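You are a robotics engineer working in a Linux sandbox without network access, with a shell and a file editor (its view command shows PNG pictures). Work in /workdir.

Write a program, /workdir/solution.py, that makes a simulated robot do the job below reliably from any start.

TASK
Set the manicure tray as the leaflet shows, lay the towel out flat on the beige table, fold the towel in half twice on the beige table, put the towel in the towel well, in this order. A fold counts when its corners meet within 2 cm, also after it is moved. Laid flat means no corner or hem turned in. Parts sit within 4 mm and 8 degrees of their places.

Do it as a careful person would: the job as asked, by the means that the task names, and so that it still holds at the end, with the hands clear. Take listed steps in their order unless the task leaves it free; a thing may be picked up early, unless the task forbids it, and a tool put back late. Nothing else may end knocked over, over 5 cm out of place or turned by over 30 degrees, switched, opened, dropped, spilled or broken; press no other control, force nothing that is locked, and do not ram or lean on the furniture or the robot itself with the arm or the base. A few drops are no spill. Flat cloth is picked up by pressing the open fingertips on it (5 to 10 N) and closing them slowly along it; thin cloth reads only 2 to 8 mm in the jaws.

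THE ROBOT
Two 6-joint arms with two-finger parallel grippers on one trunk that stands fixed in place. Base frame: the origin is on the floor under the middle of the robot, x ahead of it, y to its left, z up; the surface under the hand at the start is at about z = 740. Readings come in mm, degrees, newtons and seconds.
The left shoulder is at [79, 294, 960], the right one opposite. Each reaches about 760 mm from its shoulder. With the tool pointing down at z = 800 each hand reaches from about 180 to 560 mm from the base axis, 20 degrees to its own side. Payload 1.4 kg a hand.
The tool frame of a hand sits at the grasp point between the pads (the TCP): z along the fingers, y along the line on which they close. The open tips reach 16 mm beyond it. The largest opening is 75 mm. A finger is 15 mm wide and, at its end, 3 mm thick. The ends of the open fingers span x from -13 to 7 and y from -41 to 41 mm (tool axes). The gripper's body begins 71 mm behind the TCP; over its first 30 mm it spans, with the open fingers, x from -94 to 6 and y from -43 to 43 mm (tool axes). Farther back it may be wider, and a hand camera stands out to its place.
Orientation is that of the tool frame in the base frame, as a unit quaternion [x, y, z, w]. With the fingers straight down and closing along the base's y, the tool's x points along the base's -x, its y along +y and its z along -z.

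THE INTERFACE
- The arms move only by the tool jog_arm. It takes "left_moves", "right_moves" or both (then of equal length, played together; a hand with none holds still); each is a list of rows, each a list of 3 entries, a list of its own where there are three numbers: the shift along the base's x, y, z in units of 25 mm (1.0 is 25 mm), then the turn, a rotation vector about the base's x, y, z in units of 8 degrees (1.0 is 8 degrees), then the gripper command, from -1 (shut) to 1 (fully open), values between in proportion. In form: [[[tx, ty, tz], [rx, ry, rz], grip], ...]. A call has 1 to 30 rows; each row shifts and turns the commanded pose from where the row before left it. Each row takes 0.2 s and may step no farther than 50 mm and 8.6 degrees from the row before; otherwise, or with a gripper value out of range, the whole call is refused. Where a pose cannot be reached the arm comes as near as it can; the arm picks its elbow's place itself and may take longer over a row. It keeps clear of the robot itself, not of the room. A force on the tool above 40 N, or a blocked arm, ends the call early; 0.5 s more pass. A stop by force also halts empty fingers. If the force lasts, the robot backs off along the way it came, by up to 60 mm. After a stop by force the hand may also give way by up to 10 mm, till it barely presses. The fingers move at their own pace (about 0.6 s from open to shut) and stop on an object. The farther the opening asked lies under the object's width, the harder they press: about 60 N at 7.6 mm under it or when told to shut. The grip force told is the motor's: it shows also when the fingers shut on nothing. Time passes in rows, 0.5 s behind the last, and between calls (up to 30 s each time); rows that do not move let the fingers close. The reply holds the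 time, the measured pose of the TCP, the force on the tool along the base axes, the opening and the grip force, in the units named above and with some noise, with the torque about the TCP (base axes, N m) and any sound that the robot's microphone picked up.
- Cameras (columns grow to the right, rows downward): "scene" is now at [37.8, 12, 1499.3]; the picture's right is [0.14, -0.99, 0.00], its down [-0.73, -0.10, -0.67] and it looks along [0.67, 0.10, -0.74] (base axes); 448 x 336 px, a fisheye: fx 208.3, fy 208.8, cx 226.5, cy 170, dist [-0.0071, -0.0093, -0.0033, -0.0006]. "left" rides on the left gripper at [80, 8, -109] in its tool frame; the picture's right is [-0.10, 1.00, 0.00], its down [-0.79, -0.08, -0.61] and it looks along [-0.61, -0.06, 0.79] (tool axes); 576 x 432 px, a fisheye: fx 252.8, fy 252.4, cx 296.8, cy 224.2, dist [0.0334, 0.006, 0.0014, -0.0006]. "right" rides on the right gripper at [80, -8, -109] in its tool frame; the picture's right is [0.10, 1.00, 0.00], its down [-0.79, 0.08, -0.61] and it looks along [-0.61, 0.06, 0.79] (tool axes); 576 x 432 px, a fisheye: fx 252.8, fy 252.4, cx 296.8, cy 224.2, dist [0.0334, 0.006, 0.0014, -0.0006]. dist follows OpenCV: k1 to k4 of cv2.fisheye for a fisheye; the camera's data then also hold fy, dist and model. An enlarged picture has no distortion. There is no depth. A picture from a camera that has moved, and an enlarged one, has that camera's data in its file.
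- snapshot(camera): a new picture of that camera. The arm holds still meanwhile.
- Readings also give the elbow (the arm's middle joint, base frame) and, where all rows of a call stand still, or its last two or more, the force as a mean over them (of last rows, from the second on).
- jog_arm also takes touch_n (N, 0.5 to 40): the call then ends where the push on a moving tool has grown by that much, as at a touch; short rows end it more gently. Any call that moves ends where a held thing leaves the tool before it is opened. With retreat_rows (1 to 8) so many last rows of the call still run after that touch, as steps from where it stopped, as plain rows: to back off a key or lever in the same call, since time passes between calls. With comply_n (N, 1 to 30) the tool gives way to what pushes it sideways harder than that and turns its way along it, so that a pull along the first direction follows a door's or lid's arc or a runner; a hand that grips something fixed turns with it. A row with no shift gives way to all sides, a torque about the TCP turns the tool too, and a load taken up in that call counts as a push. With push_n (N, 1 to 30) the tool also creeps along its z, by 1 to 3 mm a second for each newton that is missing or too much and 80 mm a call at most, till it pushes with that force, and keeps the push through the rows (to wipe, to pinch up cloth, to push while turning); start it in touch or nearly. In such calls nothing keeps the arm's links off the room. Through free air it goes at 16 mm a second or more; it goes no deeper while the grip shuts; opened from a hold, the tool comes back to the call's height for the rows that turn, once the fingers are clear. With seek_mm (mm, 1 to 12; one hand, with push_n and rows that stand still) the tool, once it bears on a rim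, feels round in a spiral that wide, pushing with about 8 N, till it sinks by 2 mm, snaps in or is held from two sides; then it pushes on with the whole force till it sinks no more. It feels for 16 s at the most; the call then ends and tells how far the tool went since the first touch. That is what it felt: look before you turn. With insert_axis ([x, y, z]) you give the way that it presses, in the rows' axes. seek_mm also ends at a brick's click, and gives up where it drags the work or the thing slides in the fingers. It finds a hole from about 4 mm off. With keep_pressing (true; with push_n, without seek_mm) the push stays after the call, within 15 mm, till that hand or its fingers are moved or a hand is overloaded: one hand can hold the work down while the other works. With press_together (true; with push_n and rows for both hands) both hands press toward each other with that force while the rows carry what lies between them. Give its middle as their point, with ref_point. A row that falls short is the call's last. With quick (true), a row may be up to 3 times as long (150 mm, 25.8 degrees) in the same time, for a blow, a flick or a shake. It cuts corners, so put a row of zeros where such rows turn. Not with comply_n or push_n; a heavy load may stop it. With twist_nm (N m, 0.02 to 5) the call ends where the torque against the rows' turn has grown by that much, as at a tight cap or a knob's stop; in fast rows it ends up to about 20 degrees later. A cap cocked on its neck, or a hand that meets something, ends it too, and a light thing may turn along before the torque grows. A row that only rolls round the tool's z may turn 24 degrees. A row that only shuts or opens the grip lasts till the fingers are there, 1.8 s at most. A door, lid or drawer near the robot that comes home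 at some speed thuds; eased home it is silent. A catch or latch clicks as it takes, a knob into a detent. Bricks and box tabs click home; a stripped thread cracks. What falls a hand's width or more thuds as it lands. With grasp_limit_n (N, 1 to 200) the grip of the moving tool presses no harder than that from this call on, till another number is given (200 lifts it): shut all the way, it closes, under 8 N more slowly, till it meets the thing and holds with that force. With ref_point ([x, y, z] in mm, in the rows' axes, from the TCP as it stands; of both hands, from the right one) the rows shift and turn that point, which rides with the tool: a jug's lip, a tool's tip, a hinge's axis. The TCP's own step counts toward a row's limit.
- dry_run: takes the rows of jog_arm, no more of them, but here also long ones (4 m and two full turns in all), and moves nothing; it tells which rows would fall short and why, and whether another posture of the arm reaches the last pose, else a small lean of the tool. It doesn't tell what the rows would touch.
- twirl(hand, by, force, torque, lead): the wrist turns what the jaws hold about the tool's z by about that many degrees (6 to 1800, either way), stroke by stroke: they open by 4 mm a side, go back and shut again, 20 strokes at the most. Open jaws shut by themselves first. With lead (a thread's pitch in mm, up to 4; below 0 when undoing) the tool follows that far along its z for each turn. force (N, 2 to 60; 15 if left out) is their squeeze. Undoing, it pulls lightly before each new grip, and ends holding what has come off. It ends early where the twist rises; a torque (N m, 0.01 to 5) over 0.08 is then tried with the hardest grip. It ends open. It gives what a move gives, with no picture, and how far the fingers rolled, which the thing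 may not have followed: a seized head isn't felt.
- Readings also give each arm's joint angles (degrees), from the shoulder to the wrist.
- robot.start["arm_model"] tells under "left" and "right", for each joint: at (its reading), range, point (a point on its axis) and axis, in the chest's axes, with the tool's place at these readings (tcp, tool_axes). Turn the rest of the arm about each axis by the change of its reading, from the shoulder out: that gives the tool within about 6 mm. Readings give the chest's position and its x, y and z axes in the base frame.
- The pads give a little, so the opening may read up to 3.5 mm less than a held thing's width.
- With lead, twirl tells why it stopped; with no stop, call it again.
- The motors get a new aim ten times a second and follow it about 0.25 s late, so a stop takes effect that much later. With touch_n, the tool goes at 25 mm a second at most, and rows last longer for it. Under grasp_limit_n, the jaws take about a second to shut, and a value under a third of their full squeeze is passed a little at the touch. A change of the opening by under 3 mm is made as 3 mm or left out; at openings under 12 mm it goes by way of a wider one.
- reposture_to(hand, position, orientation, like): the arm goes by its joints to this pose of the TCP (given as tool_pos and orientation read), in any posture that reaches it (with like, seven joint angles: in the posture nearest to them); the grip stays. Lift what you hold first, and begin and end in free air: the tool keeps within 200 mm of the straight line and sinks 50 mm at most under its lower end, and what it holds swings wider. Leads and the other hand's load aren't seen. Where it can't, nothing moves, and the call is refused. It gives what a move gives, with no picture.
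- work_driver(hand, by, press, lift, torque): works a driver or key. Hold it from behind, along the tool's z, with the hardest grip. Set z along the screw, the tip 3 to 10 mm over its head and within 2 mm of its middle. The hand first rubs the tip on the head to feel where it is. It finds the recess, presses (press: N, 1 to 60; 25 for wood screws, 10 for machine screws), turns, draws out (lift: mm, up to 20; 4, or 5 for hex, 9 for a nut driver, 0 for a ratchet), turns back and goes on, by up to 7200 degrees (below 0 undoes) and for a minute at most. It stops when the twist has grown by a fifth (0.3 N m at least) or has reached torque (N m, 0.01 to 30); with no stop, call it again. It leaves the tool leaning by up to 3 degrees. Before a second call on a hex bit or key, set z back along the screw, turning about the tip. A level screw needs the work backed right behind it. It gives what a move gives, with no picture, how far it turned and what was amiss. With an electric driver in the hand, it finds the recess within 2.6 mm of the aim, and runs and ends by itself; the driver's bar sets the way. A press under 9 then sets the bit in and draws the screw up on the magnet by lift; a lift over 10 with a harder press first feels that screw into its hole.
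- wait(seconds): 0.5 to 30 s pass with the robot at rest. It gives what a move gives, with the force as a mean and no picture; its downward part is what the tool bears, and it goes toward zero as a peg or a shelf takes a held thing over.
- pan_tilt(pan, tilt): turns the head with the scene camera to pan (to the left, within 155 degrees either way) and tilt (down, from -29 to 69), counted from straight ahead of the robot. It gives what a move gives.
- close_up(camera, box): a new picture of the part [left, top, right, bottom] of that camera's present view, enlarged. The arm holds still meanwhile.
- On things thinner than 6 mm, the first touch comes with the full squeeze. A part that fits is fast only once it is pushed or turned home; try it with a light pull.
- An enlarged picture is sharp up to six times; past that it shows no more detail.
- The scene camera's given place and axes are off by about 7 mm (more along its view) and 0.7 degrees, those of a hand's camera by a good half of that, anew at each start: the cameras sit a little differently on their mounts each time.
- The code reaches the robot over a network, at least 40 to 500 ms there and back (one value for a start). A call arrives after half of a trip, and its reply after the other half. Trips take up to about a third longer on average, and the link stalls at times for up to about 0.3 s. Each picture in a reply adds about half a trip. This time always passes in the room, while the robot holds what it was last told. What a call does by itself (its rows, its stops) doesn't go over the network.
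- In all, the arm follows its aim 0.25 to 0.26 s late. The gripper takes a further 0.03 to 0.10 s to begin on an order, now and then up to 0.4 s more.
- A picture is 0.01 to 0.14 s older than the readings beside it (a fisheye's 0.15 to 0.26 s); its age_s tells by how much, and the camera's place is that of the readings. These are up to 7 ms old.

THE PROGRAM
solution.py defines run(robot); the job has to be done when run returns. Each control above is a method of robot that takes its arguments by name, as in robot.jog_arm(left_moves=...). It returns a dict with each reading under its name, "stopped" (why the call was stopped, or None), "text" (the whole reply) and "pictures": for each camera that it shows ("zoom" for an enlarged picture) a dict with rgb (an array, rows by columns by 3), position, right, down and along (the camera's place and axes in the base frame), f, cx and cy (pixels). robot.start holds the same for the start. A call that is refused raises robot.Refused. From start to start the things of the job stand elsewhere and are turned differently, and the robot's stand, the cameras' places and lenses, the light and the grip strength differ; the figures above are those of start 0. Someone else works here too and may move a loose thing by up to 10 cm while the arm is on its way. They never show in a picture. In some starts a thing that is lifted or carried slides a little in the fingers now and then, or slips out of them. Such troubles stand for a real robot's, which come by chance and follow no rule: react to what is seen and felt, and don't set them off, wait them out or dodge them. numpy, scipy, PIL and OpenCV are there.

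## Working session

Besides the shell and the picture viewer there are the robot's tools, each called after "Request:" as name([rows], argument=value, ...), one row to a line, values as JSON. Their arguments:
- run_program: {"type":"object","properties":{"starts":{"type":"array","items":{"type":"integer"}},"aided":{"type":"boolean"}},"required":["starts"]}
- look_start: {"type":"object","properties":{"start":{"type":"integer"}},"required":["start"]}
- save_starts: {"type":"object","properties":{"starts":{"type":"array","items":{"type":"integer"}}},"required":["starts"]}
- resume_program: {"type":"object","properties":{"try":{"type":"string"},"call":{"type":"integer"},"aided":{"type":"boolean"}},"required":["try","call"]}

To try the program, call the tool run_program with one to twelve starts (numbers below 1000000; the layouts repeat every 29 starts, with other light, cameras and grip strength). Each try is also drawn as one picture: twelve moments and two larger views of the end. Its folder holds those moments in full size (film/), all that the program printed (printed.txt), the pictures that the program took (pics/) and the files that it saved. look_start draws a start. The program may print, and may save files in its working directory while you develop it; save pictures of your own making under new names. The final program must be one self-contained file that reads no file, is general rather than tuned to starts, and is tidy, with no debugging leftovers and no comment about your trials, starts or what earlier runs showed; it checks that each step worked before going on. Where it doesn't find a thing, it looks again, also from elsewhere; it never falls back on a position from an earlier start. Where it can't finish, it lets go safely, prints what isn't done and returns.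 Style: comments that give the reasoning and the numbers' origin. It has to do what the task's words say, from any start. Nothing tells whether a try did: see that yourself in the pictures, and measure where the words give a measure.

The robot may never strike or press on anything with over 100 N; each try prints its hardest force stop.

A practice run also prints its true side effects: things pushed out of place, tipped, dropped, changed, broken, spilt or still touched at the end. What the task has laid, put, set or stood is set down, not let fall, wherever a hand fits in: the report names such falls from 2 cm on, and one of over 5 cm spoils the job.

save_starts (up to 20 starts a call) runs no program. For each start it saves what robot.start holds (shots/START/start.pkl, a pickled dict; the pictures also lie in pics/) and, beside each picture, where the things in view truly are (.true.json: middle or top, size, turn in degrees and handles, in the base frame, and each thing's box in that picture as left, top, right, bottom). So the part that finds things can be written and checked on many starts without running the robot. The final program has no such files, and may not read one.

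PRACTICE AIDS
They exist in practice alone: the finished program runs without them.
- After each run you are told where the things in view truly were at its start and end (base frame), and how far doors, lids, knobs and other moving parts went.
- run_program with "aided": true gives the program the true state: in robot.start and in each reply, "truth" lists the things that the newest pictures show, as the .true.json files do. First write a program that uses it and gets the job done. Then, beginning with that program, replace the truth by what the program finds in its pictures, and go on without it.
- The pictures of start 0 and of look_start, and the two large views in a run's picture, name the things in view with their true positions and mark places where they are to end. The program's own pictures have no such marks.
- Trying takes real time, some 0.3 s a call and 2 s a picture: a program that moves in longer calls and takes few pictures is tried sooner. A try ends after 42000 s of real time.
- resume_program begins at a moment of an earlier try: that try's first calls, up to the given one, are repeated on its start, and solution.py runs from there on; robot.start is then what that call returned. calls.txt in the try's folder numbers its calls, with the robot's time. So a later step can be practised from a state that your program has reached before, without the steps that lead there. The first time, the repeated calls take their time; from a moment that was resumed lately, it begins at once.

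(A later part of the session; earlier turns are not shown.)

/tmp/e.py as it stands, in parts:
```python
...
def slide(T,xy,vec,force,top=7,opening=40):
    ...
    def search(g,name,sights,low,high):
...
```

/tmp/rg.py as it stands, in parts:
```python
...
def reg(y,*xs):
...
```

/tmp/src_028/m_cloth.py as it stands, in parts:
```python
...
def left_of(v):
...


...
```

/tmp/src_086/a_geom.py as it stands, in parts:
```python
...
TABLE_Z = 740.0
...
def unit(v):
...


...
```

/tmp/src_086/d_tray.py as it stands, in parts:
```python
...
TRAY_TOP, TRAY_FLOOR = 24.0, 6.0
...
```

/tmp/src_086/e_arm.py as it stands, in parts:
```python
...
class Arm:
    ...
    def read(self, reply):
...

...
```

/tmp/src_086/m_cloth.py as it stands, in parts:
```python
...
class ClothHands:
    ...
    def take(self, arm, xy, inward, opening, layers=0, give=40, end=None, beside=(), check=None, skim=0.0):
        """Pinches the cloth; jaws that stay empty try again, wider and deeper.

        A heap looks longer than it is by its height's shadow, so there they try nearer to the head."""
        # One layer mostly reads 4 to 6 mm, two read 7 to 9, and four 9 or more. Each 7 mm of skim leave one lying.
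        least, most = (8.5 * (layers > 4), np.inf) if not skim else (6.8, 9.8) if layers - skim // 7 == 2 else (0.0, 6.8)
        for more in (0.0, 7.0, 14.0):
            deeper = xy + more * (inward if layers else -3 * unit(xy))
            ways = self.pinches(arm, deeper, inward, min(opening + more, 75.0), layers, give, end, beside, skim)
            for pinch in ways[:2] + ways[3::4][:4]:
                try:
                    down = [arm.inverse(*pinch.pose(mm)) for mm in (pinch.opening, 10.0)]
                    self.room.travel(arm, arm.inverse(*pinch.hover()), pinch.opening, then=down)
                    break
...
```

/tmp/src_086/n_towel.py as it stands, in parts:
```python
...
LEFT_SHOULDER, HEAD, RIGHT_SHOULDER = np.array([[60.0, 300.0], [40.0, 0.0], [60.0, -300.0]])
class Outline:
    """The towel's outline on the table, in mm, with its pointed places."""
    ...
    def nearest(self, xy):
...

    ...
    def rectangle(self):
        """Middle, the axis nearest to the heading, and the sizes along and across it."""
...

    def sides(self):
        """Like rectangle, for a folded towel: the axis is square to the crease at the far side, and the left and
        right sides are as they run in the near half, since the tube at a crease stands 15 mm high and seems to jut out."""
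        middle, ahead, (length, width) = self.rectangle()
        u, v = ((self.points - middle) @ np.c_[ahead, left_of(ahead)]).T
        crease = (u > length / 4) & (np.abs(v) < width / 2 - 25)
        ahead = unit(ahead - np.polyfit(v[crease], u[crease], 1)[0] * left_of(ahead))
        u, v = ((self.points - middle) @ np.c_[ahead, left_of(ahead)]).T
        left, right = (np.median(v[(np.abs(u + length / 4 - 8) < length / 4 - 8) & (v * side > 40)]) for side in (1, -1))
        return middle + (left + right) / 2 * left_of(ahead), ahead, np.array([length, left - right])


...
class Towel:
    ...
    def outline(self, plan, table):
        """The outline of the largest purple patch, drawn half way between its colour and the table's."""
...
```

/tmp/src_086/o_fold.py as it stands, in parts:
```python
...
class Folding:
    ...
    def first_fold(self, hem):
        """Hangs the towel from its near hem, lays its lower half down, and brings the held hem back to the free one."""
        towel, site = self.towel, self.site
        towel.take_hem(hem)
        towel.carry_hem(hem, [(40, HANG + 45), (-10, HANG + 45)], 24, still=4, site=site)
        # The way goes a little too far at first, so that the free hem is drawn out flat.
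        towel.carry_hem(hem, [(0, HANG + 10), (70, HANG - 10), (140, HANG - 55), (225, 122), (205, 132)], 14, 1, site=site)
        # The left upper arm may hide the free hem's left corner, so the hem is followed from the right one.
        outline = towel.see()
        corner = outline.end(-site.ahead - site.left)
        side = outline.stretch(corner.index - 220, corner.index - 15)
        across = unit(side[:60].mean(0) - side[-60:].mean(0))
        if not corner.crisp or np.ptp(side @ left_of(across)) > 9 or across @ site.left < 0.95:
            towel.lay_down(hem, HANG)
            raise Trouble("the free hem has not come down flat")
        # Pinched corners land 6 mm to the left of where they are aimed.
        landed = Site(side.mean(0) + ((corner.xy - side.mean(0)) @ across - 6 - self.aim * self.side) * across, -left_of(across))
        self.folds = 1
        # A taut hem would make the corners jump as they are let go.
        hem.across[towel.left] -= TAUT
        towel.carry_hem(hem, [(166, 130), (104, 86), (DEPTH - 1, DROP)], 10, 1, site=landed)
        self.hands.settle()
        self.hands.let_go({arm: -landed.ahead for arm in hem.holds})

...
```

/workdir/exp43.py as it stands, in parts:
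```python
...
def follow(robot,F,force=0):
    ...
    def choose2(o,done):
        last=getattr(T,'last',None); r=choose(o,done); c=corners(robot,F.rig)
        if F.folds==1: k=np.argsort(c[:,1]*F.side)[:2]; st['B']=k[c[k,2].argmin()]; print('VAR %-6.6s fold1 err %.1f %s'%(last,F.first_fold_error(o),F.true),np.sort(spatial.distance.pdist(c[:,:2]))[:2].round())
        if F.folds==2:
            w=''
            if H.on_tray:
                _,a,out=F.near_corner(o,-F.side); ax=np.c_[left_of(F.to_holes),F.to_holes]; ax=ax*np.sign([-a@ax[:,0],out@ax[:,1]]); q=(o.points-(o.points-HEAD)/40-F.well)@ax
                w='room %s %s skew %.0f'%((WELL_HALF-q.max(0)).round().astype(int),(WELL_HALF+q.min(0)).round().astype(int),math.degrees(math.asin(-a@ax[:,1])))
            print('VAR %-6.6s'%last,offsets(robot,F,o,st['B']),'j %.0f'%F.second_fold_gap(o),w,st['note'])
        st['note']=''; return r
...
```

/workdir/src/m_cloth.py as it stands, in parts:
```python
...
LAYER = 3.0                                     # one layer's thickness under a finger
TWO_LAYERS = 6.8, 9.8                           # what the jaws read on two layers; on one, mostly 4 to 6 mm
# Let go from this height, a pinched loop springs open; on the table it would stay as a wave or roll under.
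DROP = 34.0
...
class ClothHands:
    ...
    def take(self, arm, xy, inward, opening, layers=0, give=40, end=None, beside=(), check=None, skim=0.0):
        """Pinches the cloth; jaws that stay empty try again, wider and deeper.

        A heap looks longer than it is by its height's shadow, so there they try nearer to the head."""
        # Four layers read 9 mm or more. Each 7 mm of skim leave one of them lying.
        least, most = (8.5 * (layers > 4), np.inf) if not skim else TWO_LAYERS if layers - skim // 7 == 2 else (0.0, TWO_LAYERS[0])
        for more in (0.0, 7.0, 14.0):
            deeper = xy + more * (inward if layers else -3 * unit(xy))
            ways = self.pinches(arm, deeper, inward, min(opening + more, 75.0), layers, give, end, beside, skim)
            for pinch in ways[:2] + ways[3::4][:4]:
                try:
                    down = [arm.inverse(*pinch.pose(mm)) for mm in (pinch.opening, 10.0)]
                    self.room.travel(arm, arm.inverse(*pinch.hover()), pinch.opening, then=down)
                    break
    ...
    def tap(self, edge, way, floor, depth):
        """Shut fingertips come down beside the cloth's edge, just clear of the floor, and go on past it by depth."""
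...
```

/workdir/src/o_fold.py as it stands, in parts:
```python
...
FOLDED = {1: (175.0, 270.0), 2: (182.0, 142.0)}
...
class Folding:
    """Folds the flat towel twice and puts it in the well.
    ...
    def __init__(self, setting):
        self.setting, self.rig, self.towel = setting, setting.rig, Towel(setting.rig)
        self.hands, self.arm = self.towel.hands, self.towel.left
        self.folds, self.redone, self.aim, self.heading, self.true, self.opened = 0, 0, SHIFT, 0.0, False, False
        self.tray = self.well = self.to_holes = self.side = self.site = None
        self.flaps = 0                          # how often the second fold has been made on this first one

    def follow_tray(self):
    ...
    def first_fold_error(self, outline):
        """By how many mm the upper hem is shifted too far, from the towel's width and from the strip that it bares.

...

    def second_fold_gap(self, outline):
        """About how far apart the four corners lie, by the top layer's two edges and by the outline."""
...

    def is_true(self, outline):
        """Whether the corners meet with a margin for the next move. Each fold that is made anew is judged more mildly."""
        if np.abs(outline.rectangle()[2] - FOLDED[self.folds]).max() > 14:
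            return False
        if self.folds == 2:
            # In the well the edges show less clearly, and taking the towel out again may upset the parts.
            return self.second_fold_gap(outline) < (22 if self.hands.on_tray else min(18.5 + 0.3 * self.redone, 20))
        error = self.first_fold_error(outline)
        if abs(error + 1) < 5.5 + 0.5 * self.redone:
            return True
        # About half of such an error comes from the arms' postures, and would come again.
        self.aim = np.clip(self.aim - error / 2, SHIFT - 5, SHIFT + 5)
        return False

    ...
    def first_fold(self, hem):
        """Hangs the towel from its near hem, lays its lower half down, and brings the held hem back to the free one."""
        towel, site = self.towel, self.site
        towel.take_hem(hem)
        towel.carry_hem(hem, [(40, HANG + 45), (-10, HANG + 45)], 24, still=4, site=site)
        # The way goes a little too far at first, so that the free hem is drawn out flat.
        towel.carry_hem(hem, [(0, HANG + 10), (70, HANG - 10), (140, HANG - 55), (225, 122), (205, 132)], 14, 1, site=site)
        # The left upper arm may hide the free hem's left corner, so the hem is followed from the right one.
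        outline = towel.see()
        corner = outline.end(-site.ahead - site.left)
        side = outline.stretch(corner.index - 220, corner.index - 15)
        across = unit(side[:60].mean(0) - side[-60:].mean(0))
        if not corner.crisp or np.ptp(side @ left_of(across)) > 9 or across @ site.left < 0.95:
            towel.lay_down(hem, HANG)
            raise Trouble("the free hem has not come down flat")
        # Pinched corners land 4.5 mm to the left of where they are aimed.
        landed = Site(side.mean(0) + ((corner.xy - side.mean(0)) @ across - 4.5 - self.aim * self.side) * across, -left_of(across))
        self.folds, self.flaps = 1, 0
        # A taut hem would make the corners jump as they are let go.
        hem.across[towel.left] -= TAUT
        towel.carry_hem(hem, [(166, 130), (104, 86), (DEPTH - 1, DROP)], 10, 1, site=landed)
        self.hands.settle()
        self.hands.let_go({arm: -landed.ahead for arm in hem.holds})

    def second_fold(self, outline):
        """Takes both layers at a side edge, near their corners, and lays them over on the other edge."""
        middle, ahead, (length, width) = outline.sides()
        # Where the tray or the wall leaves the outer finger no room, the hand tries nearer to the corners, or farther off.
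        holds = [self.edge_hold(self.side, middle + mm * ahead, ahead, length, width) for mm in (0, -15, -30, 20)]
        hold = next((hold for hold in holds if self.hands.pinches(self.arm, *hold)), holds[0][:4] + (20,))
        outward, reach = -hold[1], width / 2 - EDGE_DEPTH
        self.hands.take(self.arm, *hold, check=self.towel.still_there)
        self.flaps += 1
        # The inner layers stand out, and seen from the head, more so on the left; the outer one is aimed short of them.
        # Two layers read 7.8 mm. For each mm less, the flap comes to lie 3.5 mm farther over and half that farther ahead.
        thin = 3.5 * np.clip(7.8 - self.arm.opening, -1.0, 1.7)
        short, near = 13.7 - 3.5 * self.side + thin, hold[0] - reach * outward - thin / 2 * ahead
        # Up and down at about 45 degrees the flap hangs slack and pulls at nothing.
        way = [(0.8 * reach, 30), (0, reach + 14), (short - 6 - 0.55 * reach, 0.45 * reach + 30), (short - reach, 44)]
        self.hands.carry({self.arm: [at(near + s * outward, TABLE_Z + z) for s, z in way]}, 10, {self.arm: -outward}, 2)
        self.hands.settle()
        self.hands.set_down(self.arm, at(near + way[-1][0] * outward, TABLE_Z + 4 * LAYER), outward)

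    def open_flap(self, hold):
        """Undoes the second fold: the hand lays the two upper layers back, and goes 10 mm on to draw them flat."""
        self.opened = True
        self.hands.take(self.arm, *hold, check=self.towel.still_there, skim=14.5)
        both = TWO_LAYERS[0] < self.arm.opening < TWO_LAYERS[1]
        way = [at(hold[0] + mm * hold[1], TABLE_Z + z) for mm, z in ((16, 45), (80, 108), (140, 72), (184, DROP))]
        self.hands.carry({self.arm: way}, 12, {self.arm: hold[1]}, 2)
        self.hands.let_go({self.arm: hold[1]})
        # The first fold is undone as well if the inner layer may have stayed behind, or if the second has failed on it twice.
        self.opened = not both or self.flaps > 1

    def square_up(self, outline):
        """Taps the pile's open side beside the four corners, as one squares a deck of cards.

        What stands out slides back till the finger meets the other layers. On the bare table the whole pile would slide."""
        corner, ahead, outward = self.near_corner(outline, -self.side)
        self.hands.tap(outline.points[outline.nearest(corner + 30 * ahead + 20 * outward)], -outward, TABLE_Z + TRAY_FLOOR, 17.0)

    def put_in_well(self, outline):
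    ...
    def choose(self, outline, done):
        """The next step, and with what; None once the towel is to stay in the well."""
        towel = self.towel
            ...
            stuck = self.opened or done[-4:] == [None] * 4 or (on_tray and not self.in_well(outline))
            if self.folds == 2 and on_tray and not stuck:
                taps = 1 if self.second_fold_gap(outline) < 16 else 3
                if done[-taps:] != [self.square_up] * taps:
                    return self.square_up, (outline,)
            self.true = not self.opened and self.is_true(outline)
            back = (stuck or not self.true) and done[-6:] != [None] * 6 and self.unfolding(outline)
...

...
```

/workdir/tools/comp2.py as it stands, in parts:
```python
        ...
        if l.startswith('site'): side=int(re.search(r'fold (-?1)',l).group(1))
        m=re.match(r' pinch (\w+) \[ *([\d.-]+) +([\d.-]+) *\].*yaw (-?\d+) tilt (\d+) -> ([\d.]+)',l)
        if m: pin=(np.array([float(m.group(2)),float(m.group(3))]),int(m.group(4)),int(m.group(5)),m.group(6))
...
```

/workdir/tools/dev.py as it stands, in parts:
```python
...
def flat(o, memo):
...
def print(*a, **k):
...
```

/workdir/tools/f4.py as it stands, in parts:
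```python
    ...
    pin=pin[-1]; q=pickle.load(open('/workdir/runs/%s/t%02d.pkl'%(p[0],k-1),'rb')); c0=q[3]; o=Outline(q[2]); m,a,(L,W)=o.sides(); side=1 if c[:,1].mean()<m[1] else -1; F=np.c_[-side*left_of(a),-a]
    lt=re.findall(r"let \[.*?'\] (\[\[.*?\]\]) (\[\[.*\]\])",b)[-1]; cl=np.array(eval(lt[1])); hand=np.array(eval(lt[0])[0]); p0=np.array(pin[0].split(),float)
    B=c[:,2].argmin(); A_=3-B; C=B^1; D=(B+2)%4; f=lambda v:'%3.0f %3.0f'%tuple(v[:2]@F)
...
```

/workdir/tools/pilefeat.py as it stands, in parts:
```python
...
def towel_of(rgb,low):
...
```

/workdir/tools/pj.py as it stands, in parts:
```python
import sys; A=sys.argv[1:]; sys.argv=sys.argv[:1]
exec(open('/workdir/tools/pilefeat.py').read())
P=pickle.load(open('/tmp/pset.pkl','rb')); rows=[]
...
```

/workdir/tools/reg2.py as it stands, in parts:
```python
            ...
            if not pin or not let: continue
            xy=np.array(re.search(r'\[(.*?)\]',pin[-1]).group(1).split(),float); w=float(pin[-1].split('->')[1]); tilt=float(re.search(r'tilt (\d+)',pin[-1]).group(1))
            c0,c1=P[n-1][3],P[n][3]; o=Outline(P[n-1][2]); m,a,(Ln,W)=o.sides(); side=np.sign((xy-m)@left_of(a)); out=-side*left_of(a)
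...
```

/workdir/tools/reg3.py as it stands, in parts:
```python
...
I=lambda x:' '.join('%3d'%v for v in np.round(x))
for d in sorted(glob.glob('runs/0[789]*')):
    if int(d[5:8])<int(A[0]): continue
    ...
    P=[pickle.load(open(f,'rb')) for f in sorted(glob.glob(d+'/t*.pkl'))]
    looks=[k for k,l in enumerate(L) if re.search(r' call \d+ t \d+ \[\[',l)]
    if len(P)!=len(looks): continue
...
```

View /workdir/v/m.png

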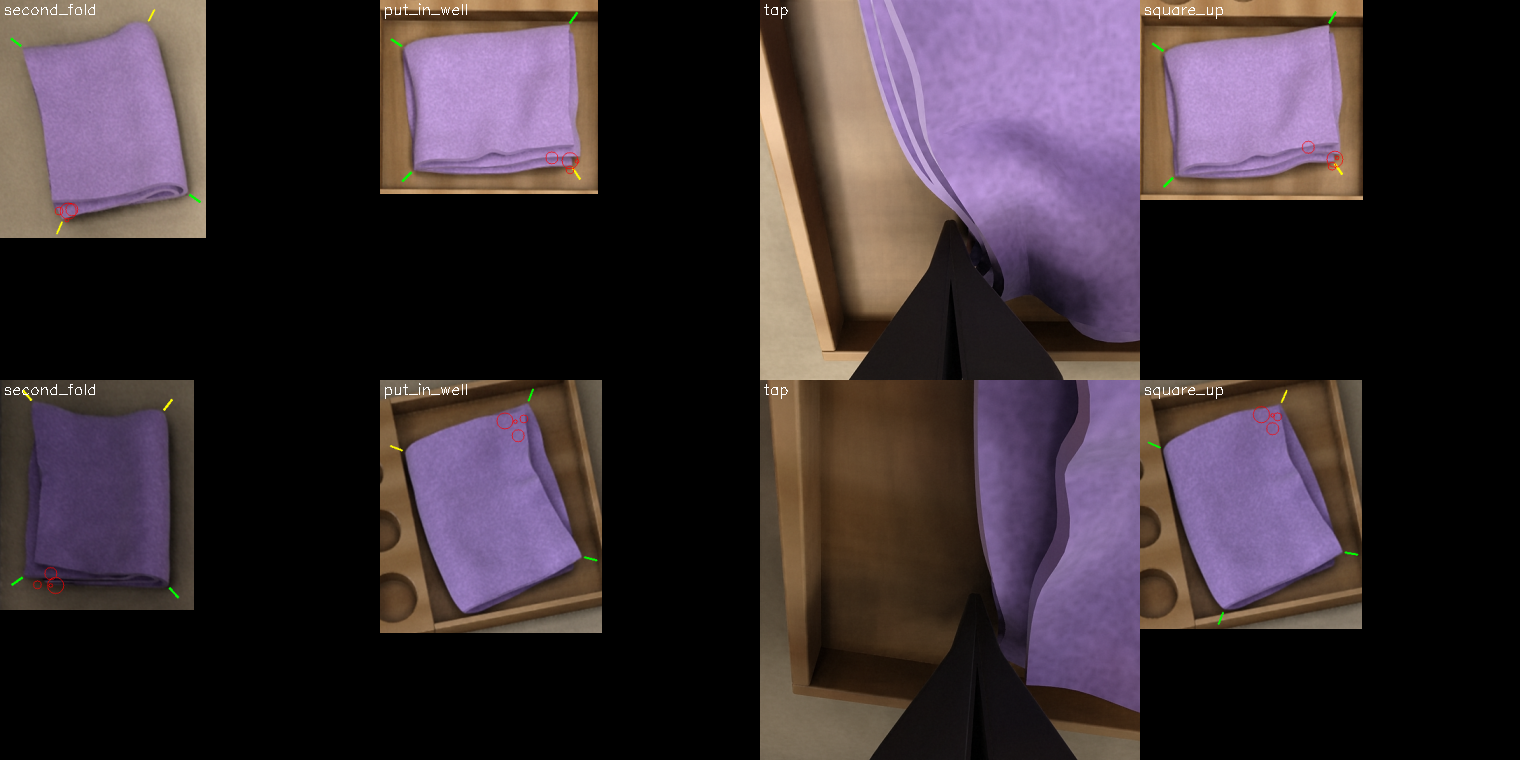

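```bash
cd /workdir && python tools/reg2.py 87 v | cut -c1-175; python tools/reg2.py 80; cat > /tmp/rg2.py <<'E'
exec(open('/tmp/rg.py').read().split("reg('skew','hs');")[0])
D['th']=3.5*np.clip(7.8-D['w'],-1,1.7)*(D['batch']==87); D['e0']=D['e']+D['th']+2.2*(D['batch']==87); D['ee0']=D['ee']-D['th']/2
print(len(R),D['e0'].std(),D['ee0'].std())
reg('e0','w','side'); reg('e0','w','side','batch==87'); reg('e0','w','side','W'); reg('e0','w','side','hs'); reg('ee0','w','side'); reg('ee0','w','side','hs'); reg('ee0','w','side','W'); reg('ee0','w','side','hs','W'); reg('ee0','w','skew'); reg('skew','hs','side','W','y'); reg('ee0','w','side','hs','y');
E
python /tmp/rg2.py; grep -E 'L 2 op|^VAR sec|  let|DROPPED' runs/087_start25/log.txt | cut -c1-170 | grep -A3 'L 2 op' | head -12
```

```text
087_start0     side -1 w 8.7 tilt  0 e   1.5 = depth 34.5 - target 47.5 - base -18.8 + tail  -4.3 | end   5.4 = skew 11.2 + hand -1.7 - base  3.2 + flap  -0.9 
087_start0     side -1 w 8.3 tilt  0 e  -1.1 = depth 34.8 - target 47.3 - base -17.8 + tail  -6.5 | end   5.8 = skew  9.7 + hand -1.5 - base  2.5 + flap   0.1 
087_start1     side -1 w 7.7 tilt  0 e  -6.2 = depth 33.6 - target 52.0 - base -15.2 + tail  -3.1 | end  11.3 = skew  8.0 + hand  0.9 - base -0.7 + flap   1.7 
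087_start13    side -1 w 8.0 tilt  0 e  -3.8 = depth 35.6 - target 53.9 - base -18.9 + tail  -4.3 | end   4.2 = skew  4.9 + hand -0.3 - base  2.6 + flap   2.2 
087_start16    side -1 w 7.6 tilt  0 e   2.5 = depth 37.5 - target 49.9 - base -11.0 + tail   3.9 | end  -7.0 = skew  6.5 + hand -1.0 - base  8.0 + flap  -4.4 
087_start16    side -1 w 7.6 tilt  0 e   6.0 = depth 38.9 - target 52.0 - base -15.5 + tail   3.6 | end -11.0 = skew -1.3 + hand  0.8 - base  5.5 + flap  -5.0 
087_start16    side -1 w 7.6 tilt  0 e   2.7 = depth 35.2 - target 51.0 - base -13.8 + tail   4.6 | end   4.4 = skew 10.0 + hand  1.6 - base  3.6 + flap  -3.6 
087_start2     side  1 w 8.1 tilt  0 e  -0.6 = depth 37.1 - target 47.5 - base -14.7 + tail  -5.0 | end   2.6 = skew  5.7 + hand  0.2 - base -0.4 + flap  -3.7 
087_start20    side  1 w 8.4 tilt  0 e   1.0 = depth 35.9 - target 48.3 - base -16.6 + tail  -3.2 | end  -2.5 = skew  4.6 + hand -0.7 - base  4.8 + flap  -1.6 
087_start20    side  1 w 7.3 tilt  0 e   5.0 = depth 35.7 - target 49.2 - base -15.8 + tail   2.7 | end -15.2 = skew -3.8 + hand  0.7 - base  6.0 + flap  -6.1 
087_start25    side -1 w 7.4 tilt 44 e   8.9 = depth 35.2 - target 55.8 - base -12.0 + tail  17.5 | end -17.0 = skew  2.9 + hand  0.5 - base  5.7 + flap -14.6 
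087_start25    side -1 w 7.8 tilt  0 e  13.8 = depth 33.1 - target 51.4 - base -19.2 + tail  12.9 | end   4.6 = skew  7.4 + hand -3.8 - base  5.3 + flap   6.3 
087_start27    side -1 w 7.2 tilt 30 e   4.5 = depth 35.5 - target 52.4 - base -14.8 + tail   6.5 | end  -1.1 = skew  4.2 + hand  1.5 - base  8.8 + flap   2.1 
087_start3     side -1 w 8.6 tilt  0 e  -2.1 = depth 33.5 - target 47.6 - base -13.5 + tail  -1.5 | end   3.8 = skew  7.4 + hand -1.5 - base  0.6 + flap  -1.5 
087_start4     side -1 w 10.8 tilt  0 e   3.1 = depth 42.1 - target 45.7 - base -9.2 + tail  -2.4 | end  -4.4 = skew  5.3 + hand  1.3 - base  6.2 + flap  -4.8 
087_start4     side -1 w 8.4 tilt  0 e   9.2 = depth 38.8 - target 45.8 - base -14.2 + tail   2.0 | end  -6.2 = skew  4.4 + hand -1.0 - base  6.0 + flap  -3.6 
087_start5     side  1 w 7.2 tilt 10 e   1.5 = depth 36.2 - target 55.0 - base -13.0 + tail   7.4 | end   1.0 = skew  8.3 + hand  0.9 - base  5.3 + flap  -2.9 
53 5.287874755429522 6.077711756064819
e0 ('w', 'side') [31.51 -3.7  -0.96] res 4.8
e0 ('w', 'side', 'batch==87') [33.68 -4.12 -0.86  3.44] res 4.6
e0 ('w', 'side', 'W') [88.58 -3.81 -1.41 -0.21] res 4.8
e0 ('w', 'side', 'hs') [31.31 -3.63 -0.95 -0.14] res 4.8
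ee0 ('w', 'side') [-18.89   2.35   0.67] res 6.0
ee0 ('w', 'side', 'hs') [-16.74   1.55   0.55   1.52] res 4.9
ee0 ('w', 'side', 'W') [-159.96    2.62    1.78    0.52] res 6.0
ee0 ('w', 'side', 'hs', 'W') [-139.07    1.78    1.52    1.5     0.45] res 4.8
ee0 ('w', 'skew') [-23.94   2.01   1.33] res 4.4
skew ('hs', 'side', 'W', 'y') [-34.18   0.92   0.48   0.15  -0.01] res 2.3
ee0 ('w', 'side', 'hs', 'y') [-5.43  0.98 -0.71  1.82 -0.03] res 4.7
 pinch left [536.1 271.9] L 2 op 58.0 cost 25 yaw 20 tilt 0 -> 4.1
  let ['r miss [4, 2, 4] slant 1 yaw -0', 'l miss [1, -1, -3] slant 1 yaw 0'] [[323, 160], [325, 392]] [[321, 412, 776], [323, 153, 779], [610, 139, 747], [622, 397, 745]
  let ['r miss [0, -2, -4] slant 0 yaw -0', 'l miss [-2, -2, -3] slant 1 yaw -1'] [[361, 158], [341, 387]] [[339, 402, 784], [361, 152, 778], [327, 134, 743], [305, 390, 
 pinch left [386.5 180.5] L 2 op 58.0 cost 44 yaw -6 tilt 44 -> 7.4
  let ['l miss [-1, 1, -1] slant 1 yaw -0'] [[375, 343]] [[314, 393, 756], [330, 325, 798], [337, 328, 785], [305, 384, 743]]
VAR second e   9 -17 side [9, 23, 3] end [-8, -16, -27] gap 28 [178, 157] j 30  
 pinch left [345.1 376.3] L 2 op 59.0 cost 12 yaw -266 tilt 20 -> 4.4
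 pinch right [359.  156.7] L 2 op 59.0 cost 13 yaw 84 tilt 30 -> 2.4
  let ['r miss [2, -3, -2] slant 1 yaw -0', 'l miss [-1, -1, -1] slant 10 yaw -0'] [[324, 163], [322, 391]] [[321, 409, 779], [326, 173, 765], [608, 140, 743], [622, 399,
  let ['r miss [4, 1, 5] slant 7 yaw 0', 'l miss [0, -3, -2] slant 10 yaw -0'] [[376, 184], [365, 415]] [[365, 425, 788], [375, 173, 778], [340, 156, 743], [329, 412, 743
 pinch left [399.7 201.4] L 2 op 58.0 cost 23 yaw 12 tilt 0 -> 7.8
  let ['l miss [-3, -2, 1] slant 11 yaw 0'] [[397, 370]] [[328, 416, 754], [330, 377, 820], [346, 338, 795], [326, 403, 743]]
```

```bash
cd /workdir && python - <<'E'
def S(a,b,f='src/o_fold.py'):
    s=open(f).read(); assert s.count(a)==1,(a,s.count(a)); open(f,'w').write(s.replace(a,b))
S('''        self.flaps = 0                          # how often the second fold has been made on this first one
''','')
S("        self.folds, self.flaps = 1, 0\n","        self.folds = 1\n")
S("        self.flaps += 1\n","")
S('''        both = TWO_LAYERS[0] < self.arm.opening < TWO_LAYERS[1]
''','')
S('''        # The first fold is undone as well if the inner layer may have stayed behind, or if the second has failed on it twice.
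        self.opened = not both or self.flaps > 1
''','')
S('''        """Undoes the second fold: the hand lays the two upper layers back, and goes 10 mm on to draw them flat."""
''','''        """Undoes the second fold: the hand lays the two upper layers back, and goes 10 mm on to draw them flat.

        That leaves a wave in the inner one, so the first fold has to be made anew as well."""
''')
S("Pinched corners land 4.5 mm to","Pinched corners land 5.5 mm to"); S("@ across - 4.5 - self.aim","@ across - 5.5 - self.aim")
S("        if abs(error + 1) < 5.5 + 0.5 * self.redone:","        if abs(error + 1.2) < 5.8 + 0.5 * self.redone:")
S('''        middle, ahead, (length, width) = outline.sides()
        # Where the tray''','''        middle, ahead, (length, width) = outline.sides()
        # The lower half slides some 4 mm toward the robot as the flap comes down, so the way slants by as much.
        ahead = unit(ahead - 4 / width * self.side * left_of(ahead))
        # Where the tray''')
S("np.clip(7.8 - self.arm.opening, -1.0, 1.7)","np.clip(7.8 - self.arm.opening, -0.7, 1.7)")
S('''        self.hands.tap(outline.points[outline.nearest(corner + 30 * ahead + 20 * outward)], -outward, TABLE_Z + TRAY_FLOOR, 17.0)
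''','''        # Half way up the pile, its edge is a sixtieth nearer to the head than it seems. Of the 16 mm, about 10 spring back.
        edge = outline.points[outline.nearest(corner + 30 * ahead + 20 * outward)]
        self.hands.tap(edge - (edge - HEAD) / 60, -outward, TABLE_Z + TRAY_FLOOR, 16.0)
''')
S('''        What stands out slides back till the finger meets the other layers. On the bare table the whole pile would slide."""''','''        The inner layers that stand out slide back. On the bare table the whole pile would slide."""''')
S('''            if self.folds == 2 and on_tray and not stuck:
                taps = 1 if self.second_fold_gap(outline) < 16 else 3
                if done[-taps:] != [self.square_up] * taps:
                    return self.square_up, (outline,)
''','''            # Only a pile that has spread is tapped, and only once: more would leave its lowest layer behind.
            if done[-1] == self.put_in_well and not stuck and outline.rectangle()[2][1] > FOLDED[2][1]:
                return self.square_up, (outline,)
''')
S('''the axis is square to the crease at the far side, and the left and
        right sides are as they run in the near half, since the tube at a crease stands 15 mm high and seems to jut out."""''','''the axis is square to the ends of the hems, and the left and right
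        sides are as they run in the near half, since the tube at the crease stands 15 mm high and seems to jut out."""''','src/n_towel.py')
S('''        crease = (u > length / 4) & (np.abs(v) < width / 2 - 25)
        ahead = unit(ahead - np.polyfit(v[crease], u[crease], 1)[0] * left_of(ahead))
''','''        left, right = (np.median(u[(u < 0) & (np.abs(v - 100 * side) < 17)]) for side in (1, -1))
        ahead = unit(ahead - (left - right) / 200 * left_of(ahead))
''','src/n_towel.py')
S("TWO_LAYERS if layers - skim // 7 == 2 else (0.0, TWO_LAYERS[0])","(6.8, 9.8) if layers - skim // 7 == 2 else (0.0, 6.8)",'src/m_cloth.py')
S('''        # Four layers read 9 mm or more. Each 7 mm of skim leave one of them lying.
''','''        # One layer mostly reads 4 to 6 mm, two read 7 to 9, and four 9 or more. Each 7 mm of skim leave one lying.
''','src/m_cloth.py')
S('''TWO_LAYERS = 6.8, 9.8                           # what the jaws read on two layers; on one, mostly 4 to 6 mm
''','','src/m_cloth.py')
E
sed -n 330,482p src/n_towel.py
```

```text
        hem.across = {self.right: 25.0, self.left: min(35 + span, max(self.rig.side - 60 - self.site.origin[1], 245))}
        self.lay_down(hem, 265.0, 0.0)

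    def turn_over(self, hem):
        """Hangs the towel from a short hem and lays it away from the robot: the free hem comes to lie near.

        The way falls slowly at first, so that the free hem trails and is not overrun."""
        self.take_hem(hem)
        self.carry_hem(hem, [(40, HANG + 60), (-20, HANG + 60)], 24, still=4)
        far, end = min(HANG + 20, self.site.reach(730)), min(HANG + 20, self.site.reach(675))
        self.carry_hem(hem, [(-10, HANG + 25), (180, HANG - 50), (far, max(60, HANG + 60 - far)), (end, 16)], 16, 1)
        self.hands.let_go({self.right: self.site.ahead, self.left: self.site.ahead}, 40.0)

    def pull(self, hold, way, turn):
        """The left hand drags the towel along the table by one hold, and turns with it."""
        arm, inward = self.left, rz(turn)[:2, :2] @ hold[1]
        self.hands.take(arm, *hold, check=self.still_there)
        start = self.hands.holding(arm)[:2]
        self.hands.carry({arm: [at(start + 15 * unit(way), TABLE_Z + 22), at(start + way, TABLE_Z + DROP)]}, 14, {arm: inward}, 1)
        self.hands.let_go({arm: -inward * (hold[3] > 0)})

    def room_at(self, points):
        """How far these points on the table are from things."""
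        raised = np.concatenate([points, np.full_like(points[..., :1], CLOTH_Z)], -1)
        return np.min([solid.distance(raised) for solid in self.rig.room.solids.values()], 0)

    def crowding(self, points, room, front):
        """By how many mm these points (any number of sets) lack so much room to things, and to the table's front."""
        return np.maximum(np.maximum(room - self.room_at(points), self.rig.front + front - points[..., 0]), 0).max(-1)

    def out_of_reach(self, ends):
        """Roughly by how many mm two hands fail to get at these pairs of points."""
        ends = np.stack([ends, ends[..., ::-1, :]])
        right, left = ends[..., 0, :], ends[..., 1, :]
        lacks = [np.linalg.norm(right - RIGHT_SHOULDER, axis=-1) - 590, np.linalg.norm(left - LEFT_SHOULDER, axis=-1) - 560,
                 255 - np.linalg.norm(left - LEFT_SHOULDER, axis=-1), 285 - ends[..., 0].min(-1),
                 2 * (np.abs(wrap(direction(left - right) - 65)) - 45)]
        return (np.maximum(lacks, 0).sum(0) + 2.5 * self.crowding(ends, 60, 55)).min(0)

    def plan_shift(self, outline, hem):
        """The pull that brings the hem best within reach of both hands, or None.

        The towel slides as one sheet, and the point that trails is its centre of percussion."""
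        ends = np.array([end[0][1] for end in hem.ends])
        gyration = np.mean(np.sum((outline.points - outline.middle) ** 2, 1)) / 2
        holds = [hold[1:] for end in hem.ends for hold in end[:2]]
        holds += [outline.edge_hold(k) for k in np.nonzero(outline.angles(45) > 160)[0][::35]]
        holds = [(hold, outline.middle - r * gyration / (r @ r)) for hold in holds for r in [hold[0] - outline.middle]]
        askew, length = combinations(np.arange(-60, 61, 10.0), np.arange(30, 201, 15.0))
        best = self.out_of_reach(ends) + 2 * self.crowding(outline.points[::20], 15, 15) - 5, None
        for hold, trailing in holds:
            lever = hold[0] - trailing
            ways = length[:, None] * (rz(askew)[:, :2, :2] @ unit(lever))
            turns = askew - 2 * np.degrees(np.arctan(np.tan(np.radians(askew / 2)) * np.exp(-length / np.linalg.norm(lever))))
            points = np.vstack([ends, hold[0], outline.points[::20]])
            moved = (hold[0] + ways)[:, None] + (points - hold[0]) @ rz(-turns)[:, :2, :2]
            cost = (self.out_of_reach(moved[:, :2]) + self.crowding(moved[:, 2:3], 60, 45) + 2 * self.crowding(moved[:, 3:], 15, 15)
                    + np.maximum(np.linalg.norm(moved[:, 2] - LEFT_SHOULDER, axis=1) - 600, 0) + 0.06 * length + 0.1 * np.abs(askew))
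            # Cloth that is dragged against a thing pushes it along, most of all the bunch round the fingers.
            least = np.minimum(self.room_at(points) - 2, np.where(np.arange(len(points)) == 2, 45, 5))
            cost[(self.room_at(np.stack([moved, (moved + points) / 2])) < least).any((0, 2))] = np.inf
            k = cost.argmin()
            ways_in = cost[k] < best[0] and self.hands.pinches(self.left, *hold)
            if ways_in and cost[k] + 0.1 * ways_in[0].cost < best[0]:
                best = cost[k] + 0.1 * ways_in[0].cost, (hold, ways[k], turns[k])
        return best[1]

    def shift(self, *pull):
        self.pull(*pull)

    def plan_smooth(self, outline):
        """A pull by one short hem: away from the robot if the towel lies near, else back to the site."""
        middle, ahead, (length, _) = outline.rectangle()
        short = self.site.at(length / 2 + 35, TOWEL_SHORT / 2) - middle
        way = short if short @ ahead < -45 else ahead * np.clip(2 * (TOWEL_LONG - length) + 60, 70, 115)
        return outline.edge_hold(outline.nearest(middle + ahead * np.sign(way @ ahead) * length / 2)), way, 0.0

    def smooth(self, *pull):
        """Drags a towel that is nearly flat: pleats, waves and rolled hems behind the hand run out."""
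        self.pull(*pull)

    def draw_out(self, hold, skim=0.0):
        """Hangs the towel from one point and lays it toward the robot. What hung lowest, and now trails, is a corner.

        The hanging cone is stiff and slants by up to 170 mm the way it lay, so the hand turns it to point ahead."""
        arm, site = self.left, self.site
        far, turned = site.at(min(400, 690 - site.origin[0]), 150), {arm: site.left}
        self.hands.take(arm, *hold, (site.at(200, 100), site.left), check=self.still_there, skim=skim)
        start = self.hands.holding(arm)
        # From the tray it goes sideways first, so that it does not sweep over the parts.
        way = [at(site.at(100, 150), TABLE_Z + 420)] * self.hands.on_tray + [at(far, TABLE_Z + 420)]
        self.hands.carry({arm: [start + 60 * UP, at(0.7 * start + 0.3 * way[0], TABLE_Z + 340)] + way}, 26, turned, still=4)
        way = [at(far - 90 * site.ahead, TABLE_Z + 290), at(site.at(105, 65), TABLE_Z + 80), at(site.at(55, 50), TABLE_Z + 22)]
        self.hands.carry({arm: way}, 20, turned)
        self.hands.let_go({arm: -site.ahead}, 40.0, 12.0)

    def draw_corner(self, hold, skim=0.0):
        """The same by a corner, so that the opposite corner trails."""
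        self.draw_out(hold, skim)

    def next_step(self, outline, done, folded):
        """What the towel's outline allows next, and with what; done are the steps so far, None for a failed one.

        A pinch on a heap takes all the layers under it, so only tips are pinched, and each step bares those for the
        next: any tip, a corner, two opposite corners, the corners of a long hem, of a short one, and of the other short one."""
        last, ahead = done[-1] if done else None, self.site.ahead
        hung = [step for step in done if step not in (None, self.shift, self.smooth)]
        if (hung[-1:] == [self.lay_flat] and self.lay_flat in done[-2:] and not self.is_flat(outline)
                and outline.area > max(0.6 * TOWEL_LONG * TOWEL_SHORT, 0.8 * outline.rectangle()[2].prod())):
            pull = self.plan_smooth(outline)
            if last != self.smooth or pull[1] @ ahead < 0:
                return self.smooth, pull
        hems = whole_hems(outline) * (done[-2:] != [None] * 2 and not folded)
        for hem in hems:
            if self.plan_hem(hem):
                if hem.sense > 0 and all(hold[3] for hold in hem.holds.values()) and (hung[-2:] != [self.lay_flat] * 2 or self.is_flat(outline)):
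                    return self.lay_flat, (hem,)
                if done[-3:] != [self.turn_over] * 3:
                    return self.turn_over, (hem,)
        # Only after these steps, and in the heap as it is found, is the near hem known to be a short one.
        if (hung[-1:] in ([], [self.turn_over], [self.lay_flat]) and hung[-3:] != [self.turn_over] * 3 and done[-2:] != [None] * 2
                and outline.area > 0.5 * TOWEL_LONG * TOWEL_SHORT):
            for hem in part_hems(outline):
                if self.plan_hem(hem):
                    return self.turn_over, (hem,)
        pull = hems and outline.area > 0.5 * TOWEL_LONG * TOWEL_SHORT and done[-3:] != [self.shift] * 3 and self.plan_shift(outline, hems[0])
        if pull:
            return self.shift, pull
        if not folded and len(done) < 3 and set(done) <= {None, self.shift}:
            hem = begun_hem(outline)
            if self.plan_hem(hem):
                return self.turn_over, (hem,)
            # The corner is out of the right hand's reach, or lies on the tray: it trails when the hem is drawn away.
            corner, hold, goal = hem.ends[0][-1][1], hem.ends[1][0][1:], self.site.at(130, 225)
            if self.hands.pinches(self.left, *hold):
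                return self.shift, (hold, goal - hold[0], wrap(direction(goal - corner) - direction(hold[0] - corner)))
        if last in (self.draw_corner, self.lay_across) and done[-3:] != [self.lay_across] * 3:
            corner = outline.end(-ahead - 0.7 * self.site.left)
            hems = hems_from(outline, corner)
            for hem in hems + [Hem(corner, outline.end(ahead), last == self.draw_corner)]:
                if hem.length > 190 and self.plan_hem(hem):
                    # Bowed, a long hem still spans 285 mm.
                    return self.turn_over if hem in hems and hem.length < 274 else self.lay_across, (hem,)
        tips = sorted(outline.tips(), key=lambda tip: -np.linalg.norm(tip.xy - outline.middle))
        corners = [outline.end(ahead)] * (last in (self.draw_out, self.draw_corner)) + [tip for tip in tips if tip.crisp] * (not folded)
        choices = [(step, hold) for step, some in ((self.draw_corner, corners), (self.draw_out, tips)) for tip in some
                   for hold in [hold[1:] for hold in tip.holds() if self.hands.pinches(self.left, *hold[1:])][:1]]
        choices.append((self.draw_out, (outline.middle, self.site.left, 60.0, 0, 90)))
        # After each failed step the next hold is tried.
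        failed = len(done) - max((k + 1 for k, step in enumerate(done) if step), default=0)
        step, hold = choices[failed % len(choices)]
        return step, (hold,)
```

```bash
cd /workdir && cat > tools/reg1.py <<'E'
import glob,re,sys,pickle,numpy as np
A=sys.argv[1:]; sys.argv=sys.argv[:1]
exec(open('/workdir/tools/pilefeat.py').read())
I=lambda x:' '.join('%3d'%v for v in np.round(x))
rows=[]
for d in sorted(glob.glob('runs/0[789]*')):
    if int(d[5:8])<int(A[0]): continue
    try: L=open(d+'/log.txt').read().split('\n')
    except Exception: continue
    P=[pickle.load(open(f,'rb')) for f in sorted(glob.glob(d+'/t*.pkl'))]
    looks=[k for k,l in enumerate(L) if re.search(r' call \d+ t \d+ \[\[',l)]
    sd=re.search(r'^side (-?1)|fold (-?1) \[','\n'.join(L),re.M)
    if len(P)!=len(looks) or not sd: continue
    side=int(sd.group(1) or sd.group(2)); first=True
    for n,k in enumerate(looks):
        if n and L[k].split()[0]=='first_fold':
            seg=L[looks[n-1]:k]; let=[l for l in seg if l.startswith('  let')]; pl,pr=([l for l in seg if l.startswith(' pinch '+h)] for h in ('left','right'))
            o=Outline(P[n][2])
            if not let or not pl or not pr or np.abs(o.rectangle()[2]-FOLDED[1]).max()>24: continue
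            c0,c1=P[n-1][3],P[n][3]; m,a,_=o.sides(); F=np.c_[left_of(a),a]; near=np.argsort(c0[:,:2]@a)[:2]; near=near[np.argsort(c0[near,:2]@F[:,0])]
            cl=np.array(eval(let[-1][let[-1].rindex('[['):]),float); hold=np.array(eval(re.search(r"'\] (\[\[.*?\]\])",let[-1]).group(1)),float)
            xy=np.array([re.search(r'\[(.*?)\]',p[-1]).group(1).split() for p in (pr,pl)],float); w=[float(p[-1].split('->')[1]) for p in (pr,pl)]; tilt=[float(re.search(r'tilt (\d+)',p[-1]).group(1)) for p in (pr,pl)]; yaw=[float(re.search(r'yaw (-?\d+)',p[-1]).group(1)) for p in (pr,pl)]
            h0=unit(c0[near[1],:2]-c0[near[0],:2]); ins=(xy-c0[near,:2])@h0; r=(c1[near]-c1[3-near])[:,:2]@F; hl=(hold-cl[3-near,:2])@F[:,0]; mv=(c1[3-near]-cl[3-near])[:,:2]@F[:,0]
            Fo=Folding.__new__(Folding); Fo.side=side; Fo.towel=towel_of(*P[n][:2]); err=Fo.first_fold_error(o)
            print('%-7s %2d'%(d[5:].replace('start',''),side),'*' if first else ' ','shift',I(r[:,0]*side),'end',I(r[:,1]),'est %4.1f'%(err+11),'| left+: inset',I(ins),'hand',I(hl-ins-11*side),'base',I(mv),'jump',I(r[:,0]-(hl-ins)+mv),'| w',w,'tilt',I(tilt),'yaw',I(yaw)); first=False
E
python tools/reg1.py 86
```

```text
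086_10  -1 * shift -11  -8 end   1   8 est  8.4 | left+: inset  14 -14 hand  19  20 base   0   0 jump   3  -1 | w [6.5, 3.8] tilt  30  10 yaw  88 -89
086_10  -1   shift -11  -8 end  -2   5 est  8.9 | left+: inset  13 -14 hand  17  20 base   0   0 jump   5  -1 | w [4.2, 5.7] tilt  30  10 yaw  88 -89
086_15  -1 * shift -17 -11 end  -3   8 est 11.2 | left+: inset  10 -18 hand  21  22 base   0   0 jump   7   0 | w [6.5, 6.8] tilt  30  10 yaw  84 -82
086_16  -1 * shift -14 -11 end  -3   4 est 10.0 | left+: inset  10 -14 hand  23  22 base   0   0 jump   2   0 | w [4.2, 4.2] tilt  30  20 yaw  78  82
086_16  -1   shift -10  -7 end   0   2 est  8.3 | left+: inset   9 -16 hand  23  19 base   0   0 jump  -2  -1 | w [4.2, 4.2] tilt  30  20 yaw  79  85
086_16  -1   shift -12  -8 end  -3   2 est  9.9 | left+: inset  11 -15 hand  19  19 base   0   0 jump   4   0 | w [7.2, 3.8] tilt  30  20 yaw  85  79
086_2   -1 * shift -14 -10 end  -4   8 est 11.5 | left+: inset  13 -14 hand  19  20 base   0   0 jump   6   1 | w [6.5, 3.9] tilt  30  30 yaw  88 -269
086_2   -1   shift -11  -4 end  -4   6 est  6.2 | left+: inset  14 -15 hand  17  19 base   0   0 jump   5  -4 | w [4.2, 3.6] tilt  30  30 yaw  87  78
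086_20   1 * shift -13 -17 end  10  -1 est 14.5 | left+: inset  12 -17 hand -23 -20 base   0   0 jump  -1  -7 | w [4.0, 4.0] tilt   0  20 yaw -268 -85
086_20   1   shift -11 -17 end   8  -1 est 13.7 | left+: inset  14 -14 hand -26 -26 base   0   0 jump   4  -1 | w [4.2, 4.0] tilt  10  10 yaw  88 -88
086_21   1 * shift  -3  -7 end   2  -7 est  5.3 | left+: inset  13 -15 hand -22 -24 base   0   1 jump   9   7 | w [3.8, 3.8] tilt  38  30 yaw  75 -262
086_21   1   shift -11 -18 end  10 -10 est 11.8 | left+: inset   8 -16 hand -21 -29 base   0   0 jump   0   0 | w [4.6, 5.3] tilt  38  30 yaw  76 -267
086_21   1   shift  -6 -11 end   4  -8 est  7.8 | left+: inset  11 -16 hand -26 -25 base   0   0 jump   8   3 | w [5.3, 3.8] tilt  38  30 yaw  78 -267
086_23   1 * shift -10 -20 end   8   6 est 17.2 | left+: inset  14 -13 hand -20 -25 base   0   0 jump  -1  -6 | w [4.2, 6.1] tilt  10  10 yaw  83 -103
086_25  -1 * shift -14 -11 end  -1   4 est 12.3 | left+: inset  11 -14 hand  19  21 base   0   0 jump   6   1 | w [6.1, 3.6] tilt  30  30 yaw  83  87
086_27  -1 * shift -15 -11 end  -3   3 est 11.7 | left+: inset  14 -14 hand  19  20 base   0   0 jump   7   2 | w [4.6, 3.8] tilt  44  38 yaw  79  82
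086_28  -1 * shift -11  -6 end  -2   7 est  9.1 | left+: inset  12 -14 hand  19  20 base   0   0 jump   2  -3 | w [6.7, 3.6] tilt  30  30 yaw  84  80
086_5    1 * shift -10 -15 end   4  -3 est  7.0 | left+: inset  13 -15 hand -23 -25 base   0   0 jump   2  -2 | w [4.2, 4.0] tilt  30  30 yaw  86  89
086_5    1   shift   3  -4 end  -2  -4 est  2.2 | left+: inset  16 -13 hand -26 -23 base   0   0 jump  17   8 | w [6.8, 4.2] tilt  38  20 yaw  87 -71
086_5    1   shift -14 -21 end   7  -1 est 14.8 | left+: inset  16 -15 hand -30 -28 base  -1   0 jump   3  -4 | w [4.0, 3.6] tilt  30  30 yaw  88  80
087_0   -1 * shift -16 -11 end  -8   7 est 11.4 | left+: inset  12 -16 hand  21  23 base   0   0 jump   6  -1 | w [6.3, 3.6] tilt  30  30 yaw  83  76
087_0   -1   shift -18 -13 end -10   1 est 13.7 | left+: inset  13 -15 hand  23  22 base   0   1 jump   7   3 | w [4.1, 5.4] tilt  30  30 yaw  82  77
087_1   -1 * shift -18 -13 end  -4   6 est 12.5 | left+: inset  13 -16 hand  20  23 base   0   0 jump   8   1 | w [4.0, 4.2] tilt  30  10 yaw  87 -81
087_13  -1 * shift -16  -9 end  -2   6 est  9.8 | left+: inset  12 -16 hand  21  19 base   0   0 jump   5   0 | w [3.8, 3.8] tilt  30  30 yaw  82  88
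087_13  -1   shift -30 -21 end -16   8 est 22.3 | left+: inset  12 -18 hand  28  29 base   0   0 jump  13   3 | w [6.1, 4.2] tilt  30  30 yaw  86  86
087_13  -1   shift -18 -11 end  -7   2 est 12.2 | left+: inset  13 -16 hand  20  20 base   0   0 jump   9   2 | w [6.8, 4.2] tilt  20   0 yaw  85 -84
087_16  -1 * shift -11  -8 end  -4   4 est  8.8 | left+: inset   9 -18 hand  24  26 base   0   0 jump  -2  -7 | w [4.2, 3.8] tilt  30  20 yaw  78  69
087_16  -1   shift -15 -10 end  -6   5 est 10.9 | left+: inset   9 -17 hand  25  22 base   0   0 jump   2  -1 | w [4.6, 4.2] tilt  30  20 yaw  76  70
087_2    1 * shift  -7 -12 end   3   4 est  6.0 | left+: inset  15 -14 hand -22 -24 base   0   0 jump   4   1 | w [4.2, 3.9] tilt  30  20 yaw  90 -270
087_20   1 * shift  -8 -15 end   8   2 est 10.4 | left+: inset  12 -16 hand -21 -22 base   0   0 jump   2  -3 | w [4.2, 4.0] tilt  10  10 yaw  87 -90
087_25  -1 * shift -14  -8 end  -4   9 est  8.4 | left+: inset  11 -16 hand  21  21 base   0   0 jump   4  -1 | w [5.6, 3.4] tilt  30  30 yaw  82  86
087_25  -1   shift -19 -13 end -14   3 est 13.9 | left+: inset  12 -15 hand  27  29 base   0   0 jump   4  -4 | w [6.1, 2.4] tilt  30  30 yaw  86  87
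087_27  -1 * shift -18 -12 end  -3   7 est 16.5 | left+: inset  15 -15 hand  19  21 base   0   0 jump  10   2 | w [6.8, 4.9] tilt  44  30 yaw  82  83
087_27  -1   shift -15 -10 end  -1   4 est 14.8 | left+: inset  14 -15 hand  18  19 base   0   0 jump   8   2 | w [6.1, 4.2] tilt  44  30 yaw  83  85
087_3   -1 * shift -18 -13 end  -6   5 est 12.6 | left+: inset  13 -11 hand  19  19 base   0   0 jump   9   5 | w [5.9, 4.0] tilt  30  10 yaw  85 -78
087_4   -1 * shift -18 -14 end -28   1 est 17.1 | left+: inset  11 -13 hand  34  24 base   1   0 jump  -4   1 | w [6.4, 3.6] tilt  30  30 yaw  80  88
087_4   -1   shift  -6  -2 end   1   8 est  5.1 | left+: inset  17 -12 hand   9  14 base   0   0 jump   8  -1 | w [6.4, 3.6] tilt  30  30 yaw -269 -269
087_4   -1   shift -11  -5 end  -4   1 est  8.9 | left+: inset  16 -15 hand  19  20 base   0  -1 jump   2  -4 | w [5.6, 6.0] tilt  38  30 yaw  64  80
087_5    1 * shift  -8 -13 end   6   0 est  6.8 | left+: inset  12 -15 hand -21 -24 base   0  -1 jump   2  -1 | w [4.2, 4.0] tilt  30  30 yaw  82  87
087_6   -1 * shift -22 -19 end -10   9 est 17.6 | left+: inset  10 -15 hand  27  23 base   0   0 jump   7   7 | w [6.4, 4.0] tilt  38  10 yaw  77 -78
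```

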